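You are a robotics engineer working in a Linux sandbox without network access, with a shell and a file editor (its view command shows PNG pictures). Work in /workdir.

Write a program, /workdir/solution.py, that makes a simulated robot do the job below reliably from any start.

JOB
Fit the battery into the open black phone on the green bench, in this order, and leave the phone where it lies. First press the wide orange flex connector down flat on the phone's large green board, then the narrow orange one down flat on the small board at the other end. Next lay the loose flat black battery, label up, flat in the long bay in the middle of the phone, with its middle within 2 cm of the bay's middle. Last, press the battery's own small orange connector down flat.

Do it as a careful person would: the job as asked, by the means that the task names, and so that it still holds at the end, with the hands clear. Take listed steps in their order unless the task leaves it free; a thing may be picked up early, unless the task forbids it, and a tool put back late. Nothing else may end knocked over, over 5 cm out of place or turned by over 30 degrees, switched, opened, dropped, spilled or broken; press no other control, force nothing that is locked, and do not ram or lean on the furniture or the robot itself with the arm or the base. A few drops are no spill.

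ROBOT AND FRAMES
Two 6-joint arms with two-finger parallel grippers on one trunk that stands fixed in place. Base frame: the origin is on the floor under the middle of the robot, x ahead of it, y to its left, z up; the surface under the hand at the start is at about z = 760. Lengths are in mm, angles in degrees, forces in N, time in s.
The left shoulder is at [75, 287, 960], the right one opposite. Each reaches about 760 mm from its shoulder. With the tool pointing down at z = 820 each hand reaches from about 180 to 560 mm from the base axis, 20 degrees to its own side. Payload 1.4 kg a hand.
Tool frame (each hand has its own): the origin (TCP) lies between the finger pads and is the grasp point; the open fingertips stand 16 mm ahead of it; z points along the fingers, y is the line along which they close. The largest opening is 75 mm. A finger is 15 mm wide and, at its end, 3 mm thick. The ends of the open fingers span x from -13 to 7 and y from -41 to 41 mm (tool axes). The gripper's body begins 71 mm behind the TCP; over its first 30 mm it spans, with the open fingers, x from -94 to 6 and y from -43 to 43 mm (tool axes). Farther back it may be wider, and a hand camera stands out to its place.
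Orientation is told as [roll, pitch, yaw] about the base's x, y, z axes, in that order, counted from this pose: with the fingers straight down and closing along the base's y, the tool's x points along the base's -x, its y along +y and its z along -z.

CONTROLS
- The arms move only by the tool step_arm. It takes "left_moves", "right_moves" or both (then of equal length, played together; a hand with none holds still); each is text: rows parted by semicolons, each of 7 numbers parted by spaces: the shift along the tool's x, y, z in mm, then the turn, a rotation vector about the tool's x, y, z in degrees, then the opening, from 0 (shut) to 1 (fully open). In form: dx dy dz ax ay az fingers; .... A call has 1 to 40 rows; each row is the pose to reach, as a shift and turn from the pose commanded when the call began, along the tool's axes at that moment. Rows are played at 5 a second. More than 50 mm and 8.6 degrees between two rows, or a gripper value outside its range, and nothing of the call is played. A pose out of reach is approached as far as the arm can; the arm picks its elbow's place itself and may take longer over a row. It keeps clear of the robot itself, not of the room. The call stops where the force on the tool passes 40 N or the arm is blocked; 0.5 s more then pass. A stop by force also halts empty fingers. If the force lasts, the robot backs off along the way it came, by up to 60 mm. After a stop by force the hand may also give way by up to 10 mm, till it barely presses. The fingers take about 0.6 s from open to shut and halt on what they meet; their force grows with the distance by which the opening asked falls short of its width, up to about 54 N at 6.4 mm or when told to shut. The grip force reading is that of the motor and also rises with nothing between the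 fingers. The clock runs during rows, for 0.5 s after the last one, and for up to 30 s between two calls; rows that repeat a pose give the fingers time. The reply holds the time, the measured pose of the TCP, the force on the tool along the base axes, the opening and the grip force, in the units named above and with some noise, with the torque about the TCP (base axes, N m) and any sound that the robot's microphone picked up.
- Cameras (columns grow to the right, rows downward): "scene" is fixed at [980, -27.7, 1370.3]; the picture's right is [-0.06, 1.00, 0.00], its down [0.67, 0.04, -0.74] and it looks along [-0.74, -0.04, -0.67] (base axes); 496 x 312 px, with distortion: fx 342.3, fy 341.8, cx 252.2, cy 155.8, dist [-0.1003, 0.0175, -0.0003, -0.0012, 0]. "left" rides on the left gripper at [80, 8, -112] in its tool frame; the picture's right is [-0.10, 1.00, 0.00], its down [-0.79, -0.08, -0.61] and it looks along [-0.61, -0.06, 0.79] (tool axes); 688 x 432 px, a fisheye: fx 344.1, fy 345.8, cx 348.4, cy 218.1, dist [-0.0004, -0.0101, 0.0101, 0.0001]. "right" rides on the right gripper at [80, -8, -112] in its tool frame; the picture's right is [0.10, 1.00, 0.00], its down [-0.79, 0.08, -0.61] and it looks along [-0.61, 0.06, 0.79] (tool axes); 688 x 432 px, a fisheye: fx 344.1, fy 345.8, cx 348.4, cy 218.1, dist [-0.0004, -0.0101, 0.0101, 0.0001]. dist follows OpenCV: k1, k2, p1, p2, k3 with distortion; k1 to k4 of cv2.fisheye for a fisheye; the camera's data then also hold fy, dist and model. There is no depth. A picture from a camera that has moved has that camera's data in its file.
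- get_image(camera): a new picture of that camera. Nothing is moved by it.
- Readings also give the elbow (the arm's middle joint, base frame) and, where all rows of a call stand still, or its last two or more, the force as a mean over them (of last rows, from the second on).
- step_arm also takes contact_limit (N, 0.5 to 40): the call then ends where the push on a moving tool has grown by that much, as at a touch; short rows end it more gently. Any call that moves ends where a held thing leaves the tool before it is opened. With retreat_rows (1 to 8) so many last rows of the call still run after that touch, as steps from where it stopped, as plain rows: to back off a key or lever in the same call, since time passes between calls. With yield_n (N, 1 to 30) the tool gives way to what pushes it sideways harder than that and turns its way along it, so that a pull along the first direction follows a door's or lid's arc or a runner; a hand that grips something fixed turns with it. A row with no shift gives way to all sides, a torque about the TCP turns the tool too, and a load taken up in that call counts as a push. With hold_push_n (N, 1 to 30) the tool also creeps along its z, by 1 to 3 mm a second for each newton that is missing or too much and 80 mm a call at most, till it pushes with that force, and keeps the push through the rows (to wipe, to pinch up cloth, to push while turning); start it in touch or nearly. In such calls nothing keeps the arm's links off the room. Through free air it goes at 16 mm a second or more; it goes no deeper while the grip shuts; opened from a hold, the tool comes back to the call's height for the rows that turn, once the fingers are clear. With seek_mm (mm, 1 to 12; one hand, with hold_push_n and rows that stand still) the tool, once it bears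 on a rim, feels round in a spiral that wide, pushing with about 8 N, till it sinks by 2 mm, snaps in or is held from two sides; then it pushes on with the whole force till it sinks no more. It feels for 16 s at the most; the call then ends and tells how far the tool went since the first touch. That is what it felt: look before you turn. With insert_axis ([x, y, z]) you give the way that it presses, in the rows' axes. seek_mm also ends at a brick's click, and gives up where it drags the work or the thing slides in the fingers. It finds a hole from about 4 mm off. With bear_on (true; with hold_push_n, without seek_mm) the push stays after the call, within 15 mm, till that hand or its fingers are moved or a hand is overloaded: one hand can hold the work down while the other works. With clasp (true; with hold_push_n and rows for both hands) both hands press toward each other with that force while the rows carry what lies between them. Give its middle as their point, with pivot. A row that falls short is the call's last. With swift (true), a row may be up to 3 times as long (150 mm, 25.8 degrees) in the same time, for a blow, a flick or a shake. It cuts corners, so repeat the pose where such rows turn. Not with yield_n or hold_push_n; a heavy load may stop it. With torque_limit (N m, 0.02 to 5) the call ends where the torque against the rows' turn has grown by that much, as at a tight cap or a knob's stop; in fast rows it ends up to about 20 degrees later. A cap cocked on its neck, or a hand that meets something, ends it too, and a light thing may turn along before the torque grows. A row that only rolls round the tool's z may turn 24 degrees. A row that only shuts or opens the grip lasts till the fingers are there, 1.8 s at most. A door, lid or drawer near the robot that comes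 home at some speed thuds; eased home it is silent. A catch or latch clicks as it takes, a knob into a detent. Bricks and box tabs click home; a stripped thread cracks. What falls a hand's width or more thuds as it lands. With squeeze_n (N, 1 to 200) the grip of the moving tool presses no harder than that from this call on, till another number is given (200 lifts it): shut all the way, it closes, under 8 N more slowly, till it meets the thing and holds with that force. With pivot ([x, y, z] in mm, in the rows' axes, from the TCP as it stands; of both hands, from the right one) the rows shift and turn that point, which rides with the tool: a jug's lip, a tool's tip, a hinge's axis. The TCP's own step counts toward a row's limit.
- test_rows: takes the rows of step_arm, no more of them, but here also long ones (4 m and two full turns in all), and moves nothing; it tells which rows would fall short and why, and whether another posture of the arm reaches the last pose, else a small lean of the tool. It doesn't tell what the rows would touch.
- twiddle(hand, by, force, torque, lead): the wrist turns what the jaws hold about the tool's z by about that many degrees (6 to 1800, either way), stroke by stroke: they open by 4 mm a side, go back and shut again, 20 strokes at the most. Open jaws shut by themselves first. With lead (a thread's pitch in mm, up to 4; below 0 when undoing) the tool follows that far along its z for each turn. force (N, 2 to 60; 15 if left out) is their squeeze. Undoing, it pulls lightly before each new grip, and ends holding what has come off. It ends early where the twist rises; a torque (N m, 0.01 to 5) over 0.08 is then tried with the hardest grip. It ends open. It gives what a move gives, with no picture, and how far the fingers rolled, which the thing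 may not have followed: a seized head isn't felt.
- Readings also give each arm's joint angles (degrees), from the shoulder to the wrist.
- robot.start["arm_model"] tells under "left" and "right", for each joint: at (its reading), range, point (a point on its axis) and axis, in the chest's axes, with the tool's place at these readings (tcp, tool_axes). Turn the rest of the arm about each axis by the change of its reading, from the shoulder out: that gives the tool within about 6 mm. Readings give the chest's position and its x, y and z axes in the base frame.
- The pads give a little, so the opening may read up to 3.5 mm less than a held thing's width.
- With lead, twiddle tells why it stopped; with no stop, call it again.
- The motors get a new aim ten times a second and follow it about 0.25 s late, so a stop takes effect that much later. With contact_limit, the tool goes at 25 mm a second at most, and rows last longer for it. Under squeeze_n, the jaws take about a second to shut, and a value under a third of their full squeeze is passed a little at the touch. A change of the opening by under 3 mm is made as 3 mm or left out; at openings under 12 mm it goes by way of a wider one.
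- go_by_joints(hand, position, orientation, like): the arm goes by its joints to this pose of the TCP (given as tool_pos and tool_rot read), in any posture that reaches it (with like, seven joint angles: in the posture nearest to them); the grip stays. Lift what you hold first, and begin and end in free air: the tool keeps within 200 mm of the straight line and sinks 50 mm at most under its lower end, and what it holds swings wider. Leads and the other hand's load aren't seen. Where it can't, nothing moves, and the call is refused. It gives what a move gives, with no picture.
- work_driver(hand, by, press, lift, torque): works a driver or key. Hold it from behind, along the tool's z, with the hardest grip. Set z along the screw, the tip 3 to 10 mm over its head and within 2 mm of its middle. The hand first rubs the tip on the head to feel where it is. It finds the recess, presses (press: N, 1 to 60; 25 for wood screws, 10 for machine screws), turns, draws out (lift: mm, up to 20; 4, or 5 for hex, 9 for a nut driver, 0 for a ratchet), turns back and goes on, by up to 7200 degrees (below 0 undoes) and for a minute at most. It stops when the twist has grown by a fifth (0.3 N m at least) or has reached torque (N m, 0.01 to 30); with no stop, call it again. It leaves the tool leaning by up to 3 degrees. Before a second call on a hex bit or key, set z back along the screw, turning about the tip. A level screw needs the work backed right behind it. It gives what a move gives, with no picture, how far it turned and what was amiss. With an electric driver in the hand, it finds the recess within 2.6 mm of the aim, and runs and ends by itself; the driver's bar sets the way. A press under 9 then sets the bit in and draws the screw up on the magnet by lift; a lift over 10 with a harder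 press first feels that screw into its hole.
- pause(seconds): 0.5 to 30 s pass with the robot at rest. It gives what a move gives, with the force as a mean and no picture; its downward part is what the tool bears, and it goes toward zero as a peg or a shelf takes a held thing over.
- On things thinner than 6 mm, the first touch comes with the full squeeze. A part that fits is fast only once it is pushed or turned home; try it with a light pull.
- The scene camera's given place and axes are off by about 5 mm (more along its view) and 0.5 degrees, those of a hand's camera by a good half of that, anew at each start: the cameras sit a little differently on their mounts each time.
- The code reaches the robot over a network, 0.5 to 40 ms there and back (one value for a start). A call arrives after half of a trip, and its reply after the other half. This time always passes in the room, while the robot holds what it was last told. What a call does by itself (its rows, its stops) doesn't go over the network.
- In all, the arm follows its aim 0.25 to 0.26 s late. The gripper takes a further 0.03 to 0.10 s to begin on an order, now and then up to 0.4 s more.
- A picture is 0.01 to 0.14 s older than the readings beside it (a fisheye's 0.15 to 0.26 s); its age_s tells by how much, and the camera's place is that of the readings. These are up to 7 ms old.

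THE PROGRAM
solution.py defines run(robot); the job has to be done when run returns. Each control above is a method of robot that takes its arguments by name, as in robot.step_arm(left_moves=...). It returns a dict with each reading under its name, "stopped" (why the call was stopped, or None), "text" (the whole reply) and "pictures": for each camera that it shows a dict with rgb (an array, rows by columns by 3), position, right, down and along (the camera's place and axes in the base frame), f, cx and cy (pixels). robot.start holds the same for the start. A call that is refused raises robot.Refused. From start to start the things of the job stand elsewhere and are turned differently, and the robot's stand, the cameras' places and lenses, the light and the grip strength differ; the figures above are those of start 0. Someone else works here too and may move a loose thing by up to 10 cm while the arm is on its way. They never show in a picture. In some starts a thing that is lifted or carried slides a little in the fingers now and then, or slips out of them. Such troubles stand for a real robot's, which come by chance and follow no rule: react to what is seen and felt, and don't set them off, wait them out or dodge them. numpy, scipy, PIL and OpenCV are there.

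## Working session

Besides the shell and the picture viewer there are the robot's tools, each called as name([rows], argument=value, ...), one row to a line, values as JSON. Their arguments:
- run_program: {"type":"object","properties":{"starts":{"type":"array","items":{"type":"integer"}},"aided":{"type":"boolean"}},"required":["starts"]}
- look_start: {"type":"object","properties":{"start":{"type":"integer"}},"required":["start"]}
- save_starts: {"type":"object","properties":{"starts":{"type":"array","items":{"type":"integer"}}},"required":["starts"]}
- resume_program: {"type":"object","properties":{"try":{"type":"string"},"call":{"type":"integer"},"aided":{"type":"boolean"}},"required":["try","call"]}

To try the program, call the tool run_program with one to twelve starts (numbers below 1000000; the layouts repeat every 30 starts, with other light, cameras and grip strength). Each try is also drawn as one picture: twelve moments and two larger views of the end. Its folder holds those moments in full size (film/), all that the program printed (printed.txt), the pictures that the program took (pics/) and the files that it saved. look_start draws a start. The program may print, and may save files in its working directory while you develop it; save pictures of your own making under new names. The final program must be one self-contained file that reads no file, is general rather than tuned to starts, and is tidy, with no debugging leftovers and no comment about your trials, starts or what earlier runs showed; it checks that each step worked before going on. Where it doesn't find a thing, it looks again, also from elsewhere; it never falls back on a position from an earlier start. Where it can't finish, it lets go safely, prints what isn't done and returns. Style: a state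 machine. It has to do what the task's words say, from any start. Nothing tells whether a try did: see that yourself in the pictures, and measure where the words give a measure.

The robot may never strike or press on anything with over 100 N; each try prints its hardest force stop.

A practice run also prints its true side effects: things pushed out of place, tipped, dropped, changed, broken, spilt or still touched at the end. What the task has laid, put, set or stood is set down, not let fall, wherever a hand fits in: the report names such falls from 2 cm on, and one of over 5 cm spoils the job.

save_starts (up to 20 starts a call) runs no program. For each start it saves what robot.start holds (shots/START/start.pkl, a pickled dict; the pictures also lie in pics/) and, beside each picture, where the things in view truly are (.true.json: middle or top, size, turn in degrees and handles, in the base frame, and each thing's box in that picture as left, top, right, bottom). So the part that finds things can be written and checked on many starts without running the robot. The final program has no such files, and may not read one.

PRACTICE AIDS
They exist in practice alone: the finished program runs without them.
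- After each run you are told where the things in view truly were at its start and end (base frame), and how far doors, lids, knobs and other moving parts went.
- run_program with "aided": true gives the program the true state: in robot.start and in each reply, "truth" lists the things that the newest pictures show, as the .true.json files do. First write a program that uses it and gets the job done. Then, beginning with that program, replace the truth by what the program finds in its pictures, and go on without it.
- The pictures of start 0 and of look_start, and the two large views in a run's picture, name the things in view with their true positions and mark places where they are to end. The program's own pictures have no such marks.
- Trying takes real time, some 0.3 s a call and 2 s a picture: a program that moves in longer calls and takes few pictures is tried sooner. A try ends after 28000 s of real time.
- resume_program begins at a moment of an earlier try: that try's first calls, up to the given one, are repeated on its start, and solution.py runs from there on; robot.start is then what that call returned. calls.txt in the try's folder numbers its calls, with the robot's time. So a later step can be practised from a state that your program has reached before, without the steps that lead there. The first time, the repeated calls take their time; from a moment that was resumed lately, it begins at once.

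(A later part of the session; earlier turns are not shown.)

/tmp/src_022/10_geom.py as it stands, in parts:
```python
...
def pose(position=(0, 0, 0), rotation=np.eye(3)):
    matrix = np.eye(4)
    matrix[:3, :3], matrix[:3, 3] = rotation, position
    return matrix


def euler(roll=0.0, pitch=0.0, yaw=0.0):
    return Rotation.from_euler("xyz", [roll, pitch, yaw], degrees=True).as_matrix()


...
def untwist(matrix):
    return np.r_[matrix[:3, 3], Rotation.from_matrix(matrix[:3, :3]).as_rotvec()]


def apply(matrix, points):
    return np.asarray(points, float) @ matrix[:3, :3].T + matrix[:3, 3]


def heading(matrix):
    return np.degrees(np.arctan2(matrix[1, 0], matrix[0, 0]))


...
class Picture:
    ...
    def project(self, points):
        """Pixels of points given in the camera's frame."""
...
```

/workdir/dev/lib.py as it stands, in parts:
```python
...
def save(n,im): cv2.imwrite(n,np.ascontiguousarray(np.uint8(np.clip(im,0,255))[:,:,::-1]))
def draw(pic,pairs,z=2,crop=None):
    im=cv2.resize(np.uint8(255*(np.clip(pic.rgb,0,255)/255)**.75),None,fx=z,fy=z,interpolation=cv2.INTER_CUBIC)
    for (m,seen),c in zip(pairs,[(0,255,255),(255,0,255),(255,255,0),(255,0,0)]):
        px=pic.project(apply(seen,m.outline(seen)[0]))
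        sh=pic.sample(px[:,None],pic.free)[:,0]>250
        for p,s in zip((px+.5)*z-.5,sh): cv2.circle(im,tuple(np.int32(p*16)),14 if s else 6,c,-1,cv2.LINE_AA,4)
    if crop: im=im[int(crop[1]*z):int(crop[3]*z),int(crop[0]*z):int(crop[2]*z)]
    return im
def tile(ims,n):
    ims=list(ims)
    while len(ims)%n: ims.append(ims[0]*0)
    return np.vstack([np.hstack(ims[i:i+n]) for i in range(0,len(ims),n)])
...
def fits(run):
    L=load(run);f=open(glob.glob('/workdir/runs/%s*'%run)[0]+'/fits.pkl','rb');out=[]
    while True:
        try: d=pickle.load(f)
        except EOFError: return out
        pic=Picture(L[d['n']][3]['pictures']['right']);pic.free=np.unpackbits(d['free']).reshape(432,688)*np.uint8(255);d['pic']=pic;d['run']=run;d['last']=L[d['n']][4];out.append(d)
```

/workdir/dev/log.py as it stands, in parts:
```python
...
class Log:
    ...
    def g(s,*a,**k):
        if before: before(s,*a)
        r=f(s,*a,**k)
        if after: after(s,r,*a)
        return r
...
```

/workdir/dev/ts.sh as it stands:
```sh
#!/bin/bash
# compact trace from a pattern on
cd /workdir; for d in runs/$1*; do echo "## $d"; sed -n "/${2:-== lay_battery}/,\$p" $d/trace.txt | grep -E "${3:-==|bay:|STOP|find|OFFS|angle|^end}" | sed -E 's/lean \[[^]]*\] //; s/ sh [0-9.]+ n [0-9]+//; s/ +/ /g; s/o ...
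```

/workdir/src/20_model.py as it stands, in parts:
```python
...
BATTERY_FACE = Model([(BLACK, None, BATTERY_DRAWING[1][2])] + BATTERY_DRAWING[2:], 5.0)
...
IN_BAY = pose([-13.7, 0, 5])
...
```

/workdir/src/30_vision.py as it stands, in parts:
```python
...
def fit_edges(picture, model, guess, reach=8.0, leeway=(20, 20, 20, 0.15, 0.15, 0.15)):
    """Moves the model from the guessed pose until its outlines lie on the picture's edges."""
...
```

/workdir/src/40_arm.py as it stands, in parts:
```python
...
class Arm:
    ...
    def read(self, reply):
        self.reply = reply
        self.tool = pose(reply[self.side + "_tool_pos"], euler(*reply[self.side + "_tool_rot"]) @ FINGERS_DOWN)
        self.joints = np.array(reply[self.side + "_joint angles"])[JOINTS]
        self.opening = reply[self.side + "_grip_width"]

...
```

run_program(starts=[106,108,112,113,114,115,116,117])

```text
start 106: the program ran to its end; ended at 178 s after 155 calls; force stops 0; side effects: none; picture: runs/026_start106/film.png
truly, at the start (base frame, mm): wide flex connector middle [465.0, -71.0, 770.0], turned to 24.1 degrees (shut 0.0, open 100.0); narrow flex connector middle [397.0, -148.0, 770.0], turned to 22.0 degrees (shut 0.0, open 100.0); phone battery middle [528.0, 53.0, 762.0], turned -135.0 degrees; open black phone middle [438.0, -96.0, 766.0], turned -136.0 degrees; USB plug middle [446.0, 223.0, 745.0], turned -47.0 degrees; phone charger middle [478.0, 253.0, 745.0], turned -47.0 degrees; antenna lead middle [251.0, -192.0, 761.0]; charger socket switch middle [450.0, 301.0, 739.0], turned to 11.0 degrees (shut -11.0, open 11.0); spare socket switch middle [435.0, 317.0, 739.0], turned to -11.0 degrees (shut -11.0, open 11.0); charging board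 middle [382.0, -141.0, 767.0], turned -136.0 degrees; insulating tape roll middle [341.0, -296.0, 768.0], turned -135.0 degrees; packed screen guard middle [440.0, -94.0, 761.0], turned -136.0 degrees; pry stick middle [344.0, -332.0, 762.0], turned -29.0 degrees; screw tray middle [268.0, -345.0, 769.0], turned -135.0 degrees; main board middle [478.0, -57.0, 768.0], turned -138.0 degrees; station power switch middle [591.0, -96.0, 859.0], turned to -11.0 degrees (shut -11.0, open 11.0)
truly, at the end (base frame, mm): wide flex connector middle [465.0, -71.0, 768.0], turned to 1.5 degrees (shut 0.0, open 100.0); narrow flex connector middle [397.0, -149.0, 768.0], turned to 1.6 degrees (shut 0.0, open 100.0); phone battery middle [426.0, -106.0, 769.0], turned -139.0 degrees; open black phone middle [438.0, -96.0, 766.0], turned -136.0 degrees; battery connector middle [480.0, -89.0, 769.0], turned to -0.0 degrees (shut 0.0, open 100.0); station power switch middle [591.0, -96.0, 859.0], turned to -11.0 degrees (shut -11.0, open 11.0); power key middle [478.0, -111.0, 766.0], slid to -0.0 (shut 0.0, open 1.0); main board middle [478.0, -57.0, 767.0], turned -139.0 degrees; packed screen guard middle [440.0, -94.0, 761.0], turned -137.0 degrees; air dial middle [584.0, -92.0, 800.0], turned to 135.0 degrees (shut 0.0, open 270.0); charging board middle [382.0, -141.0, 767.0], turned -136.0 degrees; heat dial middle [619.0, -57.0, 800.0], turned to 135.0 degrees (shut 0.0, open 270.0); front camera module middle [402.0, -189.0, 762.0], turned -135.0 degrees; hot air station middle [723.0, -141.0, 844.0], turned -135.0 degrees; insulating tape roll middle [341.0, -296.0, 768.0], turned -135.0 degrees; antenna lead middle [251.0, -192.0, 761.0]
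truly, parts that move: wide flex connector turns from 0 (shut) to 100 (open) degrees: 24.1 at the start, 1.2 to 24.1 on the way, 1.5 at the end; narrow flex connector turns from 0 (shut) to 100 (open) degrees: 22 at the start, 0.4 to 22 on the way, 1.6 at the end; charger socket switch turns from -11 (shut) to 11 (open) degrees: 11 at the start, 11 to 11 on the way, 11 at the end; spare socket switch turns from -11 (shut) to 11 (open) degrees: -11 at the start, -11 to -11 on the way, -11 at the end; station power switch turns from -11 (shut) to 11 (open) degrees: -11 at the start, -11 to -11 on the way, -11 at the end; air dial turns from 0 (shut) to 270 (open) degrees: 135 at the start, 135 to 135 on the way, 135 at the end; heat dial turns from 0 (shut) to 270 (open) degrees: 135 at the start, 135 to 135 on the way, 135 at the end; tweezer arm turns from 0 (shut) to 4 (open) degrees: -0 at the start, -0 to -0 on the way, -0 at the end
The battery is fitted.

start 108: the program ran to its end; ended at 142 s after 120 calls; force stops 0; side effects: none; picture: runs/026_start108/film.png
truly, at the start (base frame, mm): wide flex connector middle [394.0, -71.0, 770.0], turned to 24.1 degrees (shut 0.0, open 100.0); narrow flex connector middle [326.0, -148.0, 770.0], turned to 22.0 degrees (shut 0.0, open 100.0); phone battery middle [446.0, 40.0, 762.0], turned -135.0 degrees; open black phone middle [367.0, -96.0, 766.0], turned -136.0 degrees; charging board middle [311.0, -141.0, 767.0], turned -136.0 degrees; packed screen guard middle [369.0, -94.0, 761.0], turned -136.0 degrees; antenna lead middle [180.0, -192.0, 761.0]; insulating tape roll middle [270.0, -296.0, 768.0], turned -135.0 degrees; main board middle [407.0, -57.0, 768.0], turned -138.0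 degrees; station power switch middle [521.0, -96.0, 859.0], turned to -11.0 degrees (shut -11.0, open 11.0); pry stick middle [273.0, -332.0, 762.0], turned -29.0 degrees; USB plug middle [375.0, 223.0, 745.0], turned -47.0 degrees; air dial middle [513.0, -92.0, 800.0], turned to 135.0 degrees (shut 0.0, open 270.0); screw tray middle [197.0, -345.0, 769.0], turned -135.0 degrees; phone charger middle [407.0, 253.0, 745.0], turned -47.0 degrees; charger socket switch middle [380.0, 301.0, 739.0], turned to 11.0 degrees (shut -11.0, open 11.0)
truly, at the end (base frame, mm): wide flex connector middle [395.0, -71.0, 768.0], turned to 1.4 degrees (shut 0.0, open 100.0); narrow flex connector middle [326.0, -149.0, 768.0], turned to 1.5 degrees (shut 0.0, open 100.0); phone battery middle [356.0, -106.0, 769.0], turned -137.0 degrees; open black phone middle [367.0, -96.0, 766.0], turned -136.0 degrees; battery connector middle [409.0, -88.0, 769.0], turned to -0.0 degrees (shut 0.0, open 100.0); station power switch middle [521.0, -96.0, 859.0], turned to -11.0 degrees (shut -11.0, open 11.0); main board middle [407.0, -57.0, 767.0], turned -138.0 degrees; power key middle [408.0, -111.0, 766.0], slid to -0.0 (shut 0.0, open 1.0); air dial middle [513.0, -92.0, 800.0], turned to 135.0 degrees (shut 0.0, open 270.0); packed screen guard middle [369.0, -94.0, 761.0], turned -136.0 degrees; heat dial middle [548.0, -57.0, 800.0], turned to 135.0 degrees (shut 0.0, open 270.0); charging board middle [311.0, -141.0, 767.0], turned -136.0 degrees; front camera module middle [331.0, -189.0, 762.0], turned -136.0 degrees; hot air station middle [653.0, -141.0, 844.0], turned -135.0 degrees; insulating tape roll middle [270.0, -296.0, 768.0], turned -135.0 degrees; spare socket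 switch middle [365.0, 317.0, 739.0], turned to -11.0 degrees (shut -11.0, open 11.0)
truly, parts that move: wide flex connector turns from 0 (shut) to 100 (open) degrees: 24.1 at the start, 1.2 to 24.1 on the way, 1.4 at the end; narrow flex connector turns from 0 (shut) to 100 (open) degrees: 22 at the start, 0.3 to 22 on the way, 1.5 at the end; station power switch turns from -11 (shut) to 11 (open) degrees: -11 at the start, -11 to -11 on the way, -11 at the end; air dial turns from 0 (shut) to 270 (open) degrees: 135 at the start, 135 to 135 on the way, 135 at the end; charger socket switch turns from -11 (shut) to 11 (open) degrees: 11 at the start, 11 to 11 on the way, 11 at the end; spare socket switch turns from -11 (shut) to 11 (open) degrees: -11 at the start, -11 to -11 on the way, -11 at the end; tweezer arm turns from 0 (shut) to 4 (open) degrees: -0 at the start, -0 to -0 on the way, -0 at the end; heat dial turns from 0 (shut) to 270 (open) degrees: 135 at the start, 135 to 135 on the way, 135 at the end
The battery is fitted.

start 112: the program ran to its end; ended at 144 s after 120 calls; force stops 0; side effects: none; picture: runs/026_start112/film.png
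truly, at the start (base frame, mm): wide flex connector middle [465.0, -142.0, 770.0], turned to 24.1 degrees (shut 0.0, open 100.0); narrow flex connector middle [397.0, -219.0, 770.0], turned to 22.0 degrees (shut 0.0, open 100.0); phone battery middle [564.0, 2.0, 762.0], turned -135.0 degrees; open black phone middle [437.0, -167.0, 766.0], turned -136.0 degrees; USB plug middle [446.0, 152.0, 745.0], turned -47.0 degrees; antenna lead middle [251.0, -263.0, 761.0]; charging board middle [382.0, -212.0, 767.0], turned -136.0 degrees; phone charger middle [478.0, 182.0, 745.0], turned -47.0 degrees; front camera module middle [402.0, -260.0, 762.0], turned -135.0 degrees; insulating tape roll middle [341.0, -367.0, 768.0], turned -135.0 degrees; charger socket switch middle [450.0, 230.0, 739.0], turned to 11.0 degrees (shut -11.0, open 11.0); spare socket switch middle [435.0, 246.0, 739.0], turned to -11.0 degrees (shut -11.0, open 11.0); pry stick middle [344.0, -403.0, 762.0], turned -29.0 degrees; screw tray middle [268.0, -416.0, 769.0], turned -135.0 degrees; packed screen guard middle [440.0, -165.0, 761.0], turned -136.0 degrees; main board middle [478.0, -128.0, 768.0], turned -138.0 degrees
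truly, at the end (base frame, mm): wide flex connector middle [465.0, -142.0, 768.0], turned to 1.4 degrees (shut 0.0, open 100.0); narrow flex connector middle [397.0, -219.0, 768.0], turned to 1.5 degrees (shut 0.0, open 100.0); phone battery middle [426.0, -177.0, 769.0], turned -137.0 degrees; open black phone middle [437.0, -167.0, 766.0], turned -136.0 degrees; battery connector middle [479.0, -159.0, 769.0], turned to -0.0 degrees (shut 0.0, open 100.0); station power switch middle [591.0, -167.0, 859.0], turned to -11.0 degrees (shut -11.0, open 11.0); power key middle [478.0, -181.0, 766.0], slid to -0.0 (shut 0.0, open 1.0); main board middle [478.0, -128.0, 767.0], turned -138.0 degrees; packed screen guard middle [440.0, -165.0, 761.0], turned -136.0 degrees; air dial middle [584.0, -163.0, 800.0], turned to 135.0 degrees (shut 0.0, open 270.0); heat dial middle [619.0, -128.0, 800.0], turned to 135.0 degrees (shut 0.0, open 270.0); charging board middle [382.0, -211.0, 767.0], turned -136.0 degrees; front camera module middle [402.0, -260.0, 762.0], turned -135.0 degrees; hot air station middle [723.0, -211.0, 844.0], turned -135.0 degrees; insulating tape roll middle [341.0, -367.0, 768.0], turned -135.0 degrees; antenna lead middle [251.0, -263.0, 761.0]
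truly, parts that move: wide flex connector turns from 0 (shut) to 100 (open) degrees: 24.1 at the start, 1.2 to 24.1 on the way, 1.4 at the end; narrow flex connector turns from 0 (shut) to 100 (open) degrees: 22 at the start, 0.5 to 22 on the way, 1.5 at the end; charger socket switch turns from -11 (shut) to 11 (open) degrees: 11 at the start, 11 to 11 on the way, 11 at the end; spare socket switch turns from -11 (shut) to 11 (open) degrees: -11 at the start, -11 to -11 on the way, -11 at the end; station power switch turns from -11 (shut) to 11 (open) degrees: -11 at the start, -11 to -11 on the way, -11 at the end; air dial turns from 0 (shut) to 270 (open) degrees: 135 at the start, 135 to 135 on the way, 135 at the end; heat dial turns from 0 (shut) to 270 (open) degrees: 135 at the start, 135 to 135 on the way, 135 at the end; tweezer arm turns from 0 (shut) to 4 (open) degrees: -0 at the start, -0 to -0 on the way, -0 at the end
The battery is fitted.

start 113: the program ran to its end; ended at 136 s after 113 calls; force stops 0; side effects: none; picture: runs/026_start113/film.png
truly, at the start (base frame, mm): wide flex connector middle [429.0, -107.0, 770.0], turned to 24.1 degrees (shut 0.0, open 100.0); narrow flex connector middle [362.0, -184.0, 770.0], turned to 22.0 degrees (shut 0.0, open 100.0); phone battery middle [486.0, 4.0, 762.0], turned -135.0 degrees; open black phone middle [402.0, -131.0, 766.0], turned -136.0 degrees; USB plug middle [410.0, 187.0, 745.0], turned -47.0 degrees; charging board middle [346.0, -176.0, 767.0], turned -136.0 degrees; main board middle [442.0, -93.0, 768.0], turned -138.0 degrees; phone charger middle [442.0, 217.0, 745.0], turned -47.0 degrees; front camera module middle [367.0, -225.0, 762.0],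 turned -135.0 degrees; antenna lead middle [215.0, -228.0, 761.0]; packed screen guard middle [404.0, -129.0, 761.0], turned -136.0 degrees; charger socket switch middle [415.0, 266.0, 739.0], turned to 11.0 degrees (shut -11.0, open 11.0); insulating tape roll middle [306.0, -332.0, 768.0], turned -135.0 degrees; spare socket switch middle [400.0, 282.0, 739.0], turned to -11.0 degrees (shut -11.0, open 11.0); station power switch middle [556.0, -132.0, 859.0], turned to -11.0 degrees (shut -11.0, open 11.0); pry stick middle [309.0, -367.0, 762.0], turned -29.0 degrees
truly, at the end (base frame, mm): wide flex connector middle [430.0, -106.0, 768.0], turned to 1.4 degrees (shut 0.0, open 100.0); narrow flex connector middle [362.0, -184.0, 768.0], turned to 1.6 degrees (shut 0.0, open 100.0); phone battery middle [392.0, -142.0, 769.0], turned -138.0 degrees; open black phone middle [403.0, -131.0, 766.0], turned -136.0 degrees; battery connector middle [445.0, -124.0, 769.0], turned to -0.0 degrees (shut 0.0, open 100.0); station power switch middle [556.0, -132.0, 859.0], turned to -11.0 degrees (shut -11.0, open 11.0); main board middle [443.0, -93.0, 767.0], turned -138.0 degrees; air dial middle [549.0, -127.0, 800.0], turned to 135.0 degrees (shut 0.0, open 270.0); packed screen guard middle [405.0, -129.0, 761.0], turned -136.0 degrees; heat dial middle [584.0, -92.0, 800.0], turned to 135.0 degrees (shut 0.0, open 270.0); charging board middle [347.0, -176.0, 767.0], turned -136.0 degrees; front camera module middle [367.0, -225.0, 762.0], turned -136.0 degrees; hot air station middle [688.0, -176.0, 844.0], turned -135.0 degrees; insulating tape roll middle [306.0, -332.0, 768.0], turned -135.0 degrees; antenna lead middle [215.0, -228.0, 761.0]; back cover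 middle [555.0, -357.0, 761.0], turned -132.0 degrees
truly, parts that move: wide flex connector turns from 0 (shut) to 100 (open) degrees: 24.1 at the start, 1.2 to 24.1 on the way, 1.4 at the end; narrow flex connector turns from 0 (shut) to 100 (open) degrees: 22 at the start, 0.5 to 22 on the way, 1.6 at the end; charger socket switch turns from -11 (shut) to 11 (open) degrees: 11 at the start, 11 to 11 on the way, 11 at the end; spare socket switch turns from -11 (shut) to 11 (open) degrees: -11 at the start, -11 to -11 on the way, -11 at the end; station power switch turns from -11 (shut) to 11 (open) degrees: -11 at the start, -11 to -11 on the way, -11 at the end; air dial turns from 0 (shut) to 270 (open) degrees: 135 at the start, 135 to 135 on the way, 135 at the end; tweezer arm turns from 0 (shut) to 4 (open) degrees: -0 at the start, -0 to -0 on the way, -0 at the end; heat dial turns from 0 (shut) to 270 (open) degrees: 135 at the start, 135 to 135 on the way, 135 at the end
The battery is fitted.

start 114: the program ran to its end; ended at 166 s after 138 calls; force stops 0; side effects: none; picture: runs/026_start114/film.png
truly, at the start (base frame, mm): wide flex connector middle [465.0, -71.0, 770.0], turned to 24.1 degrees (shut 0.0, open 100.0); narrow flex connector middle [397.0, -148.0, 770.0], turned to 22.0 degrees (shut 0.0, open 100.0); phone battery middle [557.0, 45.0, 762.0], turned -135.0 degrees; open black phone middle [438.0, -96.0, 766.0], turned -136.0 degrees; USB plug middle [446.0, 223.0, 745.0], turned -47.0 degrees; phone charger middle [478.0, 253.0, 745.0], turned -47.0 degrees; charging board middle [382.0, -141.0, 767.0], turned -136.0 degrees; antenna lead middle [251.0, -192.0, 761.0]; charger socket switch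 middle [450.0, 301.0, 739.0], turned to 11.0 degrees (shut -11.0, open 11.0); front camera module middle [402.0, -189.0, 762.0], turned -135.0 degrees; spare socket switch middle [435.0, 317.0, 739.0], turned to -11.0 degrees (shut -11.0, open 11.0); packed screen guard middle [440.0, -94.0, 761.0], turned -136.0 degrees; insulating tape roll middle [341.0, -296.0, 768.0], turned -135.0 degrees; main board middle [478.0, -57.0, 768.0], turned -138.0 degrees; pry stick middle [344.0, -332.0, 762.0], turned -29.0 degrees; screw tray middle [268.0, -345.0, 769.0], turned -135.0 degrees
truly, at the end (base frame, mm): wide flex connector middle [466.0, -71.0, 768.0], turned to 1.4 degrees (shut 0.0, open 100.0); narrow flex connector middle [398.0, -148.0, 768.0], turned to 1.5 degrees (shut 0.0, open 100.0); phone battery middle [427.0, -106.0, 769.0], turned -138.0 degrees; open black phone middle [439.0, -96.0, 766.0], turned -136.0 degrees; battery connector middle [481.0, -89.0, 769.0], turned to -0.0 degrees (shut 0.0, open 100.0); station power switch middle [591.0, -96.0, 859.0], turned to -11.0 degrees (shut -11.0, open 11.0); main board middle [479.0, -57.0, 767.0], turned -138.0 degrees; packed screen guard middle [440.0, -94.0, 761.0], turned -136.0 degrees; air dial middle [584.0, -92.0, 800.0], turned to 135.0 degrees (shut 0.0, open 270.0); charging board middle [383.0, -141.0, 767.0], turned -136.0 degrees; heat dial middle [619.0, -57.0, 800.0], turned to 135.0 degrees (shut 0.0, open 270.0); front camera module middle [402.0, -189.0, 762.0], turned -135.0 degrees; hot air station middle [723.0, -141.0, 844.0], turned -135.0 degrees; insulating tape roll middle [341.0, -296.0, 768.0], turned -135.0 degrees; antenna lead middle [251.0, -192.0, 761.0]; back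 cover middle [590.0, -322.0, 761.0], turned -132.0 degrees
truly, parts that move: wide flex connector turns from 0 (shut) to 100 (open) degrees: 24.1 at the start, 1.2 to 24.1 on the way, 1.4 at the end; narrow flex connector turns from 0 (shut) to 100 (open) degrees: 22 at the start, 0.2 to 22 on the way, 1.5 at the end; charger socket switch turns from -11 (shut) to 11 (open) degrees: 11 at the start, 11 to 11 on the way, 11 at the end; spare socket switch turns from -11 (shut) to 11 (open) degrees: -11 at the start, -11 to -11 on the way, -11 at the end; station power switch turns from -11 (shut) to 11 (open) degrees: -11 at the start, -11 to -11 on the way, -11 at the end; air dial turns from 0 (shut) to 270 (open) degrees: 135 at the start, 135 to 135 on the way, 135 at the end; heat dial turns from 0 (shut) to 270 (open) degrees: 135 at the start, 135 to 135 on the way, 135 at the end; tweezer arm turns from 0 (shut) to 4 (open) degrees: -0 at the start, -0 to -0 on the way, -0 at the end
Trouble at lay_battery: the arm was stopped: stopped in row 16 (right hand): the held thing left the tool; the commanded pose is now the measured one.
The battery is fitted.

start 115: the program ran to its end; ended at 144 s after 120 calls; force stops 0; side effects: none; picture: runs/026_start115/film.png
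truly, at the start (base frame, mm): wide flex connector middle [465.0, -71.0, 770.0], turned to 24.1 degrees (shut 0.0, open 100.0); narrow flex connector middle [397.0, -148.0, 770.0], turned to 22.0 degrees (shut 0.0, open 100.0); phone battery middle [543.0, 79.0, 762.0], turned -135.0 degrees; open black phone middle [437.0, -96.0, 766.0], turned -136.0 degrees; charging board middle [382.0, -141.0, 767.0], turned -136.0 degrees; front camera module middle [402.0, -189.0, 762.0], turned -135.0 degrees; packed screen guard middle [440.0, -94.0, 761.0], turned -136.0 degrees; main board middle [478.0, -57.0, 768.0], turned -138.0 degrees; antenna lead middle [251.0, -192.0, 761.0]; insulating tape roll middle [341.0, -296.0, 768.0], turned -135.0 degrees; station power switch middle [591.0, -96.0, 859.0], turned to -11.0 degrees (shut -11.0, open 11.0); air dial middle [584.0, -92.0, 800.0], turned to 135.0 degrees (shut 0.0, open 270.0); pry stick middle [344.0, -332.0, 762.0], turned -29.0 degrees; USB plug middle [446.0, 223.0, 745.0], turned -47.0 degrees; screw tray middle [268.0, -345.0, 769.0], turned -135.0 degrees; heat dial middle [619.0, -57.0, 800.0], turned to 135.0 degrees (shut 0.0, open 270.0)
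truly, at the end (base frame, mm): wide flex connector middle [465.0, -72.0, 768.0], turned to 1.4 degrees (shut 0.0, open 100.0); narrow flex connector middle [396.0, -150.0, 768.0], turned to 1.5 degrees (shut 0.0, open 100.0); phone battery middle [426.0, -108.0, 769.0], turned -136.0 degrees; open black phone middle [437.0, -97.0, 766.0], turned -136.0 degrees; battery connector middle [478.0, -88.0, 769.0], turned to -0.0 degrees (shut 0.0, open 100.0); station power switch middle [591.0, -96.0, 859.0], turned to -11.0 degrees (shut -11.0, open 11.0); power key middle [477.0, -112.0, 766.0], slid to -0.0 (shut 0.0, open 1.0); main board middle [477.0, -58.0, 767.0], turned -138.0 degrees; air dial middle [584.0, -92.0, 800.0], turned to 135.0 degrees (shut 0.0, open 270.0); packed screen guard middle [440.0, -94.0, 761.0], turned -136.0 degrees; heat dial middle [619.0, -57.0, 800.0], turned to 135.0 degrees (shut 0.0, open 270.0); charging board middle [381.0, -142.0, 767.0], turned -136.0 degrees; front camera module middle [402.0, -189.0, 762.0], turned -136.0 degrees; hot air station middle [723.0, -141.0, 844.0], turned -135.0 degrees; insulating tape roll middle [341.0, -296.0, 768.0], turned -135.0 degrees; antenna lead middle [251.0, -192.0, 761.0]
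truly, parts that move: wide flex connector turns from 0 (shut) to 100 (open) degrees: 24.1 at the start, 1.2 to 24.1 on the way, 1.4 at the end; narrow flex connector turns from 0 (shut) to 100 (open) degrees: 22 at the start, 0.3 to 22 on the way, 1.5 at the end; station power switch turns from -11 (shut) to 11 (open) degrees: -11 at the start, -11 to -11 on the way, -11 at the end; air dial turns from 0 (shut) to 270 (open) degrees: 135 at the start, 135 to 135 on the way, 135 at the end; heat dial turns from 0 (shut) to 270 (open) degrees: 135 at the start, 135 to 135 on the way, 135 at the end; spare socket switch turns from -11 (shut) to 11 (open) degrees: -11 at the start, -11 to -11 on the way, -11 at the end; charger socket switch turns from -11 (shut) to 11 (open) degrees: 11 at the start, 11 to 11 on the way, 11 at the end; tweezer arm turns from 0 (shut) to 4 (open) degrees: -0 at the start, -0 to -0 on the way, -0 at the end
The battery is fitted.

start 116: the program ran to its end; ended at 136 s after 115 calls; force stops 0; side effects: none; picture: runs/026_start116/film.png
truly, at the start (base frame, mm): wide flex connector middle [465.0, -71.0, 770.0], turned to 24.1 degrees (shut 0.0, open 100.0); narrow flex connector middle [397.0, -148.0, 770.0], turned to 22.0 degrees (shut 0.0, open 100.0); phone battery middle [507.0, 38.0, 762.0], turned -135.0 degrees; open black phone middle [437.0, -96.0, 766.0], turned -136.0 degrees; front camera module middle [402.0, -189.0, 762.0], turned -135.0 degrees; charging board middle [382.0, -141.0, 767.0], turned -136.0 degrees; insulating tape roll middle [341.0, -296.0, 768.0], turned -135.0 degrees; antenna lead middle [251.0, -192.0, 761.0]; pry stick middle [344.0, -332.0, 762.0], turned -29.0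 degrees; screw tray middle [268.0, -345.0, 769.0], turned -135.0 degrees; packed screen guard middle [440.0, -94.0, 761.0], turned -136.0 degrees; main board middle [478.0, -57.0, 768.0], turned -138.0 degrees; cross-head precision screwdriver middle [335.0, -441.0, 767.0], turned -140.0 degrees; USB plug middle [446.0, 223.0, 745.0], turned -47.0 degrees; station power switch middle [591.0, -96.0, 859.0], turned to -11.0 degrees (shut -11.0, open 11.0); star precision screwdriver middle [358.0, -469.0, 767.0], turned -136.0 degrees
truly, at the end (base frame, mm): wide flex connector middle [465.0, -72.0, 768.0], turned to 1.4 degrees (shut 0.0, open 100.0); narrow flex connector middle [397.0, -149.0, 768.0], turned to 1.5 degrees (shut 0.0, open 100.0); phone battery middle [426.0, -107.0, 769.0], turned -137.0 degrees; open black phone middle [437.0, -97.0, 766.0], turned -136.0 degrees; battery connector middle [479.0, -89.0, 769.0], turned to 0.7 degrees (shut 0.0, open 100.0); station power switch middle [591.0, -96.0, 859.0], turned to -11.0 degrees (shut -11.0, open 11.0); main board middle [478.0, -58.0, 767.0], turned -138.0 degrees; air dial middle [584.0, -92.0, 800.0], turned to 135.0 degrees (shut 0.0, open 270.0); packed screen guard middle [440.0, -94.0, 761.0], turned -137.0 degrees; heat dial middle [619.0, -57.0, 800.0], turned to 135.0 degrees (shut 0.0, open 270.0); charging board middle [382.0, -141.0, 767.0], turned -136.0 degrees; front camera module middle [402.0, -189.0, 762.0], turned -136.0 degrees; hot air station middle [723.0, -141.0, 844.0], turned -135.0 degrees; insulating tape roll middle [341.0, -296.0, 768.0], turned -135.0 degrees; antenna lead middle [251.0, -192.0, 761.0]; back cover middle [590.0, -322.0, 761.0], turned -132.0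 degrees
truly, parts that move: wide flex connector turns from 0 (shut) to 100 (open) degrees: 24.1 at the start, 1.2 to 24.1 on the way, 1.4 at the end; narrow flex connector turns from 0 (shut) to 100 (open) degrees: 22 at the start, 0.4 to 22 on the way, 1.5 at the end; station power switch turns from -11 (shut) to 11 (open) degrees: -11 at the start, -11 to -11 on the way, -11 at the end; spare socket switch turns from -11 (shut) to 11 (open) degrees: -11 at the start, -11 to -11 on the way, -11 at the end; air dial turns from 0 (shut) to 270 (open) degrees: 135 at the start, 135 to 135 on the way, 135 at the end; heat dial turns from 0 (shut) to 270 (open) degrees: 135 at the start, 135 to 135 on the way, 135 at the end; tweezer arm turns from 0 (shut) to 4 (open) degrees: -0 at the start, -0 to -0 on the way, -0 at the end; battery connector turns from 0 (shut) to 100 (open) degrees: 55 at the start, 0.1 to 55 on the way, 0.7 at the end
The battery is fitted.

start 117: the program ran to its end; ended at 154 s after 130 calls; force stops 0; side effects: none; picture: runs/026_start117/film.png
truly, at the start (base frame, mm): wide flex connector middle [465.0, -71.0, 770.0], turned to 24.1 degrees (shut 0.0, open 100.0); narrow flex connector middle [397.0, -148.0, 770.0], turned to 22.0 degrees (shut 0.0, open 100.0); phone battery middle [538.0, 35.0, 762.0], turned -135.0 degrees; open black phone middle [437.0, -96.0, 766.0], turned -136.0 degrees; charging board middle [382.0, -141.0, 767.0], turned -136.0 degrees; front camera module middle [402.0, -189.0, 762.0], turned -135.0 degrees; packed screen guard middle [440.0, -94.0, 761.0], turned -136.0 degrees; antenna lead middle [251.0, -192.0, 761.0]; insulating tape roll middle [341.0, -296.0, 768.0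], turned -135.0 degrees; main board middle [478.0, -57.0, 768.0], turned -138.0 degrees; pry stick middle [344.0, -332.0, 762.0], turned -29.0 degrees; USB plug middle [446.0, 223.0, 745.0], turned -47.0 degrees; station power switch middle [591.0, -96.0, 859.0], turned to -11.0 degrees (shut -11.0, open 11.0); screw tray middle [268.0, -345.0, 769.0], turned -135.0 degrees; air dial middle [584.0, -92.0, 800.0], turned to 135.0 degrees (shut 0.0, open 270.0); phone charger middle [478.0, 253.0, 745.0], turned -47.0 degrees
truly, at the end (base frame, mm): wide flex connector middle [467.0, -70.0, 768.0], turned to 1.5 degrees (shut 0.0, open 100.0); narrow flex connector middle [398.0, -148.0, 768.0], turned to 1.6 degrees (shut 0.0, open 100.0); phone battery middle [428.0, -105.0, 769.0], turned -137.0 degrees; open black phone middle [439.0, -95.0, 766.0], turned -136.0 degrees; battery connector middle [481.0, -88.0, 769.0], turned to -0.0 degrees (shut 0.0, open 100.0); station power switch middle [591.0, -96.0, 859.0], turned to -11.0 degrees (shut -11.0, open 11.0); main board middle [479.0, -57.0, 767.0], turned -139.0 degrees; packed screen guard middle [441.0, -94.0, 761.0], turned -136.0 degrees; air dial middle [584.0, -92.0, 800.0], turned to 135.0 degrees (shut 0.0, open 270.0); charging board middle [383.0, -140.0, 767.0], turned -136.0 degrees; heat dial middle [619.0, -57.0, 800.0], turned to 135.0 degrees (shut 0.0, open 270.0); front camera module middle [402.0, -189.0, 762.0], turned -135.0 degrees; hot air station middle [723.0, -141.0, 844.0], turned -135.0 degrees; insulating tape roll middle [341.0, -296.0, 768.0], turned -135.0 degrees; antenna lead middle [251.0, -192.0, 761.0]; back cover middle [590.0, -322.0, 761.0], turned -132.0 degrees
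truly, parts that move: wide flex connector turns from 0 (shut) to 100 (open) degrees: 24.1 at the start, 1.2 to 24.1 on the way, 1.5 at the end; narrow flex connector turns from 0 (shut) to 100 (open) degrees: 22 at the start, 0.3 to 22 on the way, 1.6 at the end; station power switch turns from -11 (shut) to 11 (open) degrees: -11 at the start, -11 to -11 on the way, -11 at the end; air dial turns from 0 (shut) to 270 (open) degrees: 135 at the start, 135 to 135 on the way, 135 at the end; heat dial turns from 0 (shut) to 270 (open) degrees: 135 at the start, 135 to 135 on the way, 135 at the end; spare socket switch turns from -11 (shut) to 11 (open) degrees: -11 at the start, -11 to -11 on the way, -11 at the end; charger socket switch turns from -11 (shut) to 11 (open) degrees: 11 at the start, 11 to 11 on the way, 11 at the end; tweezer arm turns from 0 (shut) to 4 (open) degrees: -0 at the start, -0 to -0 on the way, -0 at the end
The battery is fitted.
```

```bash
cd /workdir; dev/ts.sh 026_start106 "== lay_battery" "==|bay:|STOP|find|angle"; dev/ts.sh 026_start114 "== lay_battery" "==|bay:|STOP|find|angle"; echo; for d in runs/026*; do echo "$d $(grep -A2 '== check_battery' $d/trace.txt | grep -o 'bay:.*' | tr '\n' ' ') $(grep angle $d/trace.txt | tr -s ' \n' ' ') $(grep -o 'heard [a-z]*' $d/trace.txt | tr '\n' ' ') minshare $(grep -o 'sh [0-9.]*' $d/trace.txt | cut -c4- | sort -n | head -1)"; done | sed 's/runs.026_//; s/angle //g; s/heard //g'
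```

```text
## runs/026_start106
79 == lay_battery 
 82 z25.5 -4.3 -1.6 17.2 -0.1 0.8 0.1; 85 z15.4 0.1 -0.7 7.0 0.2 0.4 -0.1; 88 z12.6 -1.8 1.7 4.3 0.5 1.0 0.2; 90 z13.1 -0.0 0.3 4.9 0.2 0.6 0.1;
92 == check_battery 
 94 z64.5 -0.7 0.0 0.8 0.5 0.9 0.3;
94 == fold_tab 
102 == press_tab 
 angle tab 11.0 
118 == check_battery 
 120 z60.8 -0.8 0.3 0.2 0.3 0.6 -0.5;
120 == fold_tab 
137 == press_tab 
 angle tab 1.0 
154 == withdraw 
## runs/026_start114
71 == lay_battery 
 [73] STOPPED stopped in row 16 (right hand): the held thing left the tool; the commanded pose is now the meas
73 == recover 
75 == find_battery 
 78 find B 496.6 -23.3 766.9 -3.5 10.6 46.8
78 == check_battery 
 80 z57. 104.3 12.9 3.6 0.3 11.0 0.3;
80 == grasp_battery 
97 == lay_battery 
 100 z25.2 -4.2 0.1 17.5 1.2 1.1 -0.3; 103 z15.7 -0.6 1.7 8.2 0.3 -0.2 0.1; 106 z11.3 -1.4 -1.1 3.8 -0.5 0.1 -0.4; 109 z11.4 -0.8 2.2 3.8 0.4 -0.0 0.1; 112 z11.5 -0.6 -0.2 4.0 -0.2 -0.0 -0.2;
114 == check_battery 
 116 z59.6 -0.3 -0.1 -0.4 0.2 0.0 -0.2;
116 == fold_tab 
124 == press_tab 
 angle tab 2.0 
137 == withdraw 

start106 bay: -0.7 0.0 0.8 0.5 0.9 0.3 bay: -0.8 0.3 0.2 0.3 0.6 -0.5   wide 0.0 narrow 2.0 tab 11.0 tab 1.0  snap thud  minshare 0.79
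start108 bay: -1.1 0.0 0.7 1.1 0.9 0.2   wide 1.0 narrow 1.0 tab 0.0  snap thud  minshare 0.76
start112 bay: -0.9 0.1 0.2 0.9 0.4 -0.0   wide 1.0 narrow 1.0 tab 3.0  snap thud  minshare 0.80
start113 bay: -0.6 0.0 0.0 0.4 0.5 0.1   wide 0.0 narrow 2.0 tab 0.0  snap thud  minshare 0.79
start114 bay: 104.3 12.9 3.6 0.3 11.0 0.3 bay: -0.3 -0.1 -0.4 0.2 0.0 -0.2   wide 0.0 narrow 1.0 tab 2.0  snap thud thud  minshare 0.81
start115 bay: -0.5 0.0 -0.4 0.2 0.1 -0.2   wide 1.0 narrow 1.0 tab -1.0  snap thud thud  minshare 0.74
start116 bay: -0.1 0.2 -0.5 0.4 0.1 0.1   wide 1.0 narrow 2.0 tab 1.0  snap thud thud  minshare 0.79
start117 bay: 1.8 0.1 -0.9 0.1 4.8 0.4 bay: -0.2 0.2 -0.6 -0.0 -0.3 0.2   wide 1.0 narrow 2.0 tab 2.0  snap thud  minshare 0.81
```

```bash
cd /workdir; sed -n '/^94 == fold_tab/,/^154/p' runs/026_start106/trace.txt | cut -c1-130; sed -n '/== lay_battery/,/== fold_tab/p' runs/026_start117/trace.txt | grep -v "B tip" | cut -c1-130; grep -B2 "thud" runs/026_start115/trace.txt | cut -c1-100
```

```text
94 == fold_tab  open 75.0
  96 B tip [ 42.4 -22.5  31.2] lean [  0.  -19.4   0.3] sh 0.86 n 119 
  99 B tip [ 41.9 -22.5  17. ] lean [  0.4 -18.1  -0.1] sh 0.88 n 126 
  102 B tip [ 53.3 -23.6  30.9] lean [ -0.3 -20.5   0.5] sh 0.85 n 109 
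102 == press_tab  open 0.0
  104 B tip [ 55.9 -24.2  36.3] lean [ -0.2 -20.7  -0. ] sh 0.83 n 99 
  108 B tip [ 54.9 -22.6  14.7] lean [  0.  -20.3   0.1] sh 0.86 n 114 
  110 B tip [ 51.4 -22.1  14.2] lean [  0.1 -19.6   0. ] sh 0.85 n 115 
  118 B tip [ 52.3 -22.   33.5] lean [ -0.2 -20.2   0.6] sh 0.86 n 110 
  angle tab 11.0 
118 == check_battery  open 0.0
  120 B tip [24.3 -1.1 55.9] lean [ -0.2 -10.4   0.7] sh 0.90 n 132 
  120 P tip [10.3 -1.3 60.8] lean [ 0.1 -9.8  0.2] sh 0.98 n 299 bay: -0.8 0.3 0.2 0.3 0.6 -0.5
120 == fold_tab  open 74.6
  122 B tip [ 41.6 -22.1  32.9] lean [ -0.  -19.5   0.1] sh 0.87 n 120 
  125 B tip [ 41.  -23.7  16.8] lean [ -0.2 -18.5   0.4] sh 0.87 n 128 
  128 B tip [ 40.8 -23.1  16.1] lean [ -0.1 -18.5   0.6] sh 0.87 n 128 
  131 B tip [ 40.8 -21.8  14.9] lean [  0.4 -18.5  -0.1] sh 0.89 n 131 
  134 B tip [ 41.2 -22.2  16.2] lean [  0.1 -18.8   0.4] sh 0.87 n 128 
  137 B tip [ 49.5 -22.8  29.8] lean [  0.  -19.9   1.2] sh 0.87 n 115 
137 == press_tab  open 0.0
  139 B tip [ 52.5 -23.6  34.5] lean [ -0.1 -20.2   0.1] sh 0.84 n 107 
  143 B tip [ 53.5 -22.4  13.3] lean [  0.3 -20.2  -0.2] sh 0.86 n 115 
  146 B tip [ 53.  -22.6  13.9] lean [  0.1 -20.1   0.3] sh 0.88 n 119 
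   [147] heard thud [4.2, 3.6, -1.1]
  154 B tip [ 51.  -22.6  31.5] lean [  0.1 -19.9   0.1] sh 0.87 n 113 
  angle tab 1.0 
154 == withdraw  open 0.0
74 == lay_battery  open 61.9
  77 P tip [-19.7   0.2  24.5] lean [  0.1 -28.1   0.5] sh 0.97 n 218 bay: -1.7 0.3 18.2 -0.1 0.6 0.3
  80 P tip [-21.2   0.9  14.9] lean [  0.4 -27.4   0.1] sh 0.91 n 270 bay: -3.2 0.9 8.5 0.3 1.2 0.1
  82 P tip [-17.7  -0.2  16. ] lean [  0.2 -28.2   0.2] sh 0.92 n 275 bay: 0.4 -0.1 9.7 0.0 0.4 0.1
  85 P tip [-18.6   0.1  12.7] lean [  0.3 -27.9   0.2] sh 0.91 n 278 bay: -0.6 0.1 6.5 0.1 0.8 0.1
87 == check_battery  open 74.9
  89 P tip [12.  -1.5 57.8] lean [  0.  -10.5  -0.4] sh 0.95 n 309 bay: 1.8 0.1 -0.9 0.1 4.8 0.4
89 == nudge_battery  open 74.9
  103 P tip [-45.3  -0.9  10.1] lean [  0.2 -15.5   0.2] sh 1.00 n 232 bay: -0.1 0.2 0.1 0.3 -1.0 0.4
106 == check_battery  open 0.0
  108 P tip [11.  -1.2 56.3] lean [ -0.  -10.2  -0.5] sh 0.93 n 296 bay: -0.2 0.2 -0.6 -0.0 -0.3 0.2
108 == fold_tab  open 74.4
  53 P tip [-66.3 -11.4  17.4] lean [ -0.1 -14.7   0.2] sh 0.99 n 339 
  55 P tip [-67.1 -10.1  17.6] lean [  0.3 -14.5  -0.3] sh 0.99 n 335 
   [59] heard thud [1.2, 1.0, 6.2]
--
  107 B tip [ 53.9 -22.7  33.4] lean [  0.1 -20.4   0.1] sh 0.85 n 103 
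  111 B tip [ 51.5 -23.4  14. ] lean [ -0.2 -19.5   0.1] sh 0.86 n 115 
   [112] heard thud [5.7, 3.2, -0.2]
```

```bash
cd /workdir; rm -f dev/a.png; cat > dev/z2.py <<'P'
exec(open('dev/lib.py').read())
ims=[]
for run,n in [('026_start117',89),('026_start117',108)]:
    for d in fits(run):
        if d['n']==n and d['thing']=='B':
            px=d['pic'].project(apply(d['seen'],[[0,0,5]]))[0];c=(max(px[0]-100,0),max(px[1]-65,0))
            ims.append(draw(d['pic'],[(BATTERY_FACE,d['seen'])],3,(c[0],c[1],c[0]+200,c[1]+130))[:388,:598]);print(n,d['share'],d['count'])
for run,n in [('026_start106',118),('026_start106',154)]:
    for d in fits(run):
        if d['n']==n and d['thing']=='B':
            px=d['pic'].project(apply(d['seen'],[[52,-22,5]]))[0];c=(px[0]-50,px[1]-33)
            ims.append(draw(d['pic'],[(BATTERY_FACE,d['seen'])],6,(c[0],c[1],c[0]+100,c[1]+66))[:388,:598])
save('dev/a.png',tile(ims,2))
P
python3 dev/z2.py; cat dev/y1.py | head -20; python3 dev/y1.py 026_start106 110 117 | cut -c1-200
```

```text
89 0.8299319727891157 122
108 0.896551724137931 130
exec(open('dev/lib.py').read())
R=Replay(sys.argv[1]);a,b=int(sys.argv[2]),int(sys.argv[3])
for n,name,k,r,last in R.L[a:b]:
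    if name=='step_arm':
        R.A.read(r);print(n,R.A.joints,apply(R.A.tool,TIP),r['right_ft_force'],r['clock'])
    elif name=='get_image': print(n,'look',r['pictures'].get('right',{}).get('age_s'),r.get('clock'))
110 look 0.216 None
111 [ 27.   45.1  86.3  28.   84.5 -14.8] [481.56 -80.31 772.03] [-1.9, -0.9, -0.5] 131.6
112 [ 27.   45.1  86.2  28.2  84.9 -14.4] [481.25 -80.79 772.43] [4.9, 1.8, -0.6] 132.9
113 [ 26.9  45.1  86.9  27.2  84.8 -14.4] [481.2  -81.55 769.63] [3.8, 2.2, 3.1] 134.1
114 [ 27.   45.1  87.1  27.   84.8 -14.4] [480.72 -81.13 768.43] [3.6, 0.8, 4.0] 135.2
115 [ 26.9  45.2  87.1  27.   84.8 -14.4] [480.25 -81.95 767.93] [-0.4, -0.1, 6.5] 136.3
116 [ 27.   45.   87.   27.1  84.8 -14.5] [481.36 -81.13 770.43] [2.7, 1.0, -0.9] 137.8
```

View /workdir/dev/a.png

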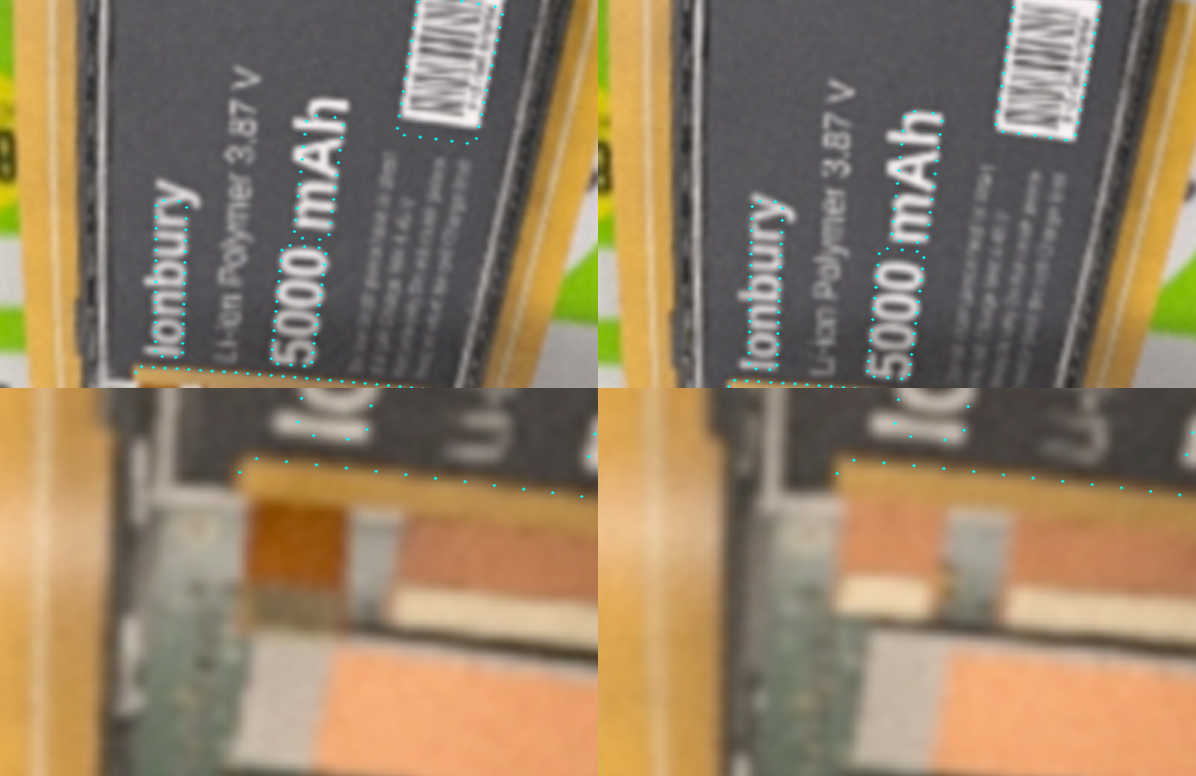

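```bash
cd /workdir; cat > dev/z3.py <<'P'
exec(open('dev/lib.py').read())
runs=[os.path.basename(r) for p in sys.argv[1:] for r in sorted(glob.glob('runs/%s*'%p))]
lee=(20,20,20,.06,.06,.1)
for r in runs:
    F=fits(r)
    for b,p in zip(F,F[1:]):
        if b['n']==p['n'] and b['thing']=='B' and p['thing']=='P' and b['on'] and not b['held'] and inv(p['seen'])[2,3]>150:
            f=lambda s:(lambda v:' '.join('%4.1f'%x for x in np.r_[v[:3],np.degrees(v[3:])]))(untwist(inv(IN_BAY)@inv(p['seen'])@s))
            rel=inv(p['seen'])@b['seen']
            if abs(rel[0,3]+13)>6: continue
            flat=p['seen']@pose([*rel[:2,3],5],euler(yaw=heading(rel)))
            t=time.time();g=fit_edges(b['pic'],BATTERY_FACE,flat,4,(10,10,5,.015,.015,.05));t=time.time()-t
            print(r[4:],b['n'],f(b['seen']),b['count'],'|',f(g.seen),g.count,'%.0fms'%(t*1e3))
P
python3 dev/z3.py 021 022 023 026
```

```text
start10 98 -0.0  2.0  1.6  0.8  1.1  2.9 129 |  0.1  2.1  1.3  0.4  0.7  2.7 132 5ms
start10 121 -1.6 -0.4  1.8  1.1  1.4  2.2 130 | -1.3 -0.3  1.0  0.5  0.7  1.9 133 4ms
start10 150 -0.6  0.1  1.2  1.2  1.2 -3.3 130 | -0.4  0.2  0.6  0.6  0.6 -3.7 131 4ms
start11 104  0.1  0.2 -0.3 -0.1 -0.0 -3.6 129 |  0.1  0.2 -0.4 -0.1 -0.0 -3.6 132 4ms
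start2 81  3.6  0.5  0.3  0.6 -0.3  0.0 132 |  3.6  0.5  0.3  0.4 -0.2  0.0 132 4ms
start2 107 -0.9 -0.2  0.9  0.8  1.0  0.5 132 | -0.8 -0.2  0.5  0.5  0.7  0.3 136 4ms
start2 145 -0.4  0.1  0.9  0.6  1.1 -0.4 133 | -0.3  0.1  0.5  0.3  0.6 -0.6 134 4ms
start4 99  0.2  0.1 -0.7  0.2 -0.2  1.7 130 |  0.2  0.1 -0.6  0.1 -0.1  1.7 130 4ms
start35 90  0.2 -0.1 -0.3  0.1  0.1  0.1 130 |  0.2 -0.1 -0.3  0.1  0.0  0.1 131 4ms
start39 89 -0.3 -0.0 -0.8  0.2 -0.4 -0.2 128 | -0.4 -0.0 -0.7  0.1 -0.3 -0.1 129 4ms
start44 99 -0.3  0.2  0.2  0.4  0.6  0.6 132 | -0.2  0.2 -0.0  0.2  0.4  0.6 133 4ms
start47 151  0.1  0.2 -0.4  0.4  0.1  0.1 131 |  0.2  0.2 -0.5  0.3  0.0  0.1 131 4ms
start51 91 -0.2  0.1 -0.7 -0.2 -0.1 -0.2 132 | -0.2  0.1 -0.6 -0.1 -0.0 -0.2 131 4ms
start58 132 -0.7  0.2  0.9  0.6  0.9  0.1 132 | -0.6  0.2  0.6  0.4  0.6 -0.1 133 4ms
start0 121 -0.0 -0.2 -0.1  0.0 -0.0 -0.2 129 | -0.0 -0.2 -0.1  0.0 -0.0 -0.2 129 4ms
start12 107 -0.0  0.1 -0.3  0.2  0.3 -0.0 123 | -0.0  0.1 -0.3  0.1  0.2 -0.1 124 4ms
start13 122 -1.5  0.0  1.9  1.1  1.7  0.0 128 | -1.2  0.1  1.0  0.6  1.0 -0.3 131 4ms
start13 156 -0.8 -0.1  1.8  0.7  1.5  0.1 129 | -0.5 -0.1  0.9  0.2  0.8 -0.2 133 4ms
start15 119  1.3 -2.8 -2.3 -0.3 -0.3  1.9 128 |  1.3 -2.8 -2.2 -0.2 -0.3  1.9 129 4ms
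start15 148  1.3 -2.7 -2.3 -0.2 -0.2  2.0 132 |  1.3 -2.7 -2.2 -0.1 -0.1  2.0 131 4ms
start15 174  1.3 -2.7 -2.5 -0.2 -0.4  1.9 131 |  1.2 -2.7 -2.4 -0.1 -0.3  2.0 131 4ms
start15 201  1.1 -2.7 -2.2  0.2 -0.3  2.0 130 |  1.1 -2.8 -2.2  0.2 -0.2  2.0 130 4ms
start15 230  1.2 -2.7 -2.1  0.4 -0.0  2.1 123 |  1.2 -2.7 -2.1  0.2 -0.0  2.0 122 4ms
start15 268  1.4 -2.7 -2.5 -0.2 -0.4  1.9 128 |  1.3 -2.7 -2.4 -0.1 -0.3  1.9 129 4ms
start106 94 -0.7  0.0  0.8  0.5  0.9  0.3 131 | -0.7  0.1  0.5  0.3  0.6  0.2 132 4ms
start106 120 -0.8  0.3  0.2  0.3  0.6 -0.5 132 | -0.8  0.3  0.1  0.2  0.4 -0.6 134 4ms
start108 97 -1.1  0.0  0.7  1.1  0.9  0.2 131 | -0.8  0.0  0.1  0.7  0.5  0.0 134 5ms
start112 91 -0.9  0.1  0.2  0.9  0.4 -0.0 132 | -0.8  0.1 -0.0  0.6  0.3 -0.1 134 4ms
start113 83 -0.6  0.0  0.0  0.4  0.5  0.1 127 | -0.5  0.0 -0.1  0.3  0.3  0.0 125 4ms
start114 116 -0.3 -0.1 -0.4  0.2  0.0 -0.2 130 | -0.3 -0.1 -0.4  0.2  0.0 -0.2 130 4ms
start115 94 -0.5  0.0 -0.4  0.2  0.1 -0.2 125 | -0.5  0.0 -0.5  0.1  0.1 -0.2 125 4ms
start116 83 -0.1  0.2 -0.5  0.4  0.1  0.1 131 | -0.1  0.2 -0.5  0.3  0.0  0.1 129 4ms
start117 89  1.8  0.1 -0.9  0.1  4.8  0.4 122 | -0.6  0.2 -0.2 -0.0  0.0  0.2 125 4ms
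start117 108 -0.2  0.2 -0.6 -0.0 -0.3  0.2 130 | -0.2  0.2 -0.6 -0.0 -0.3  0.2 130 4ms
```

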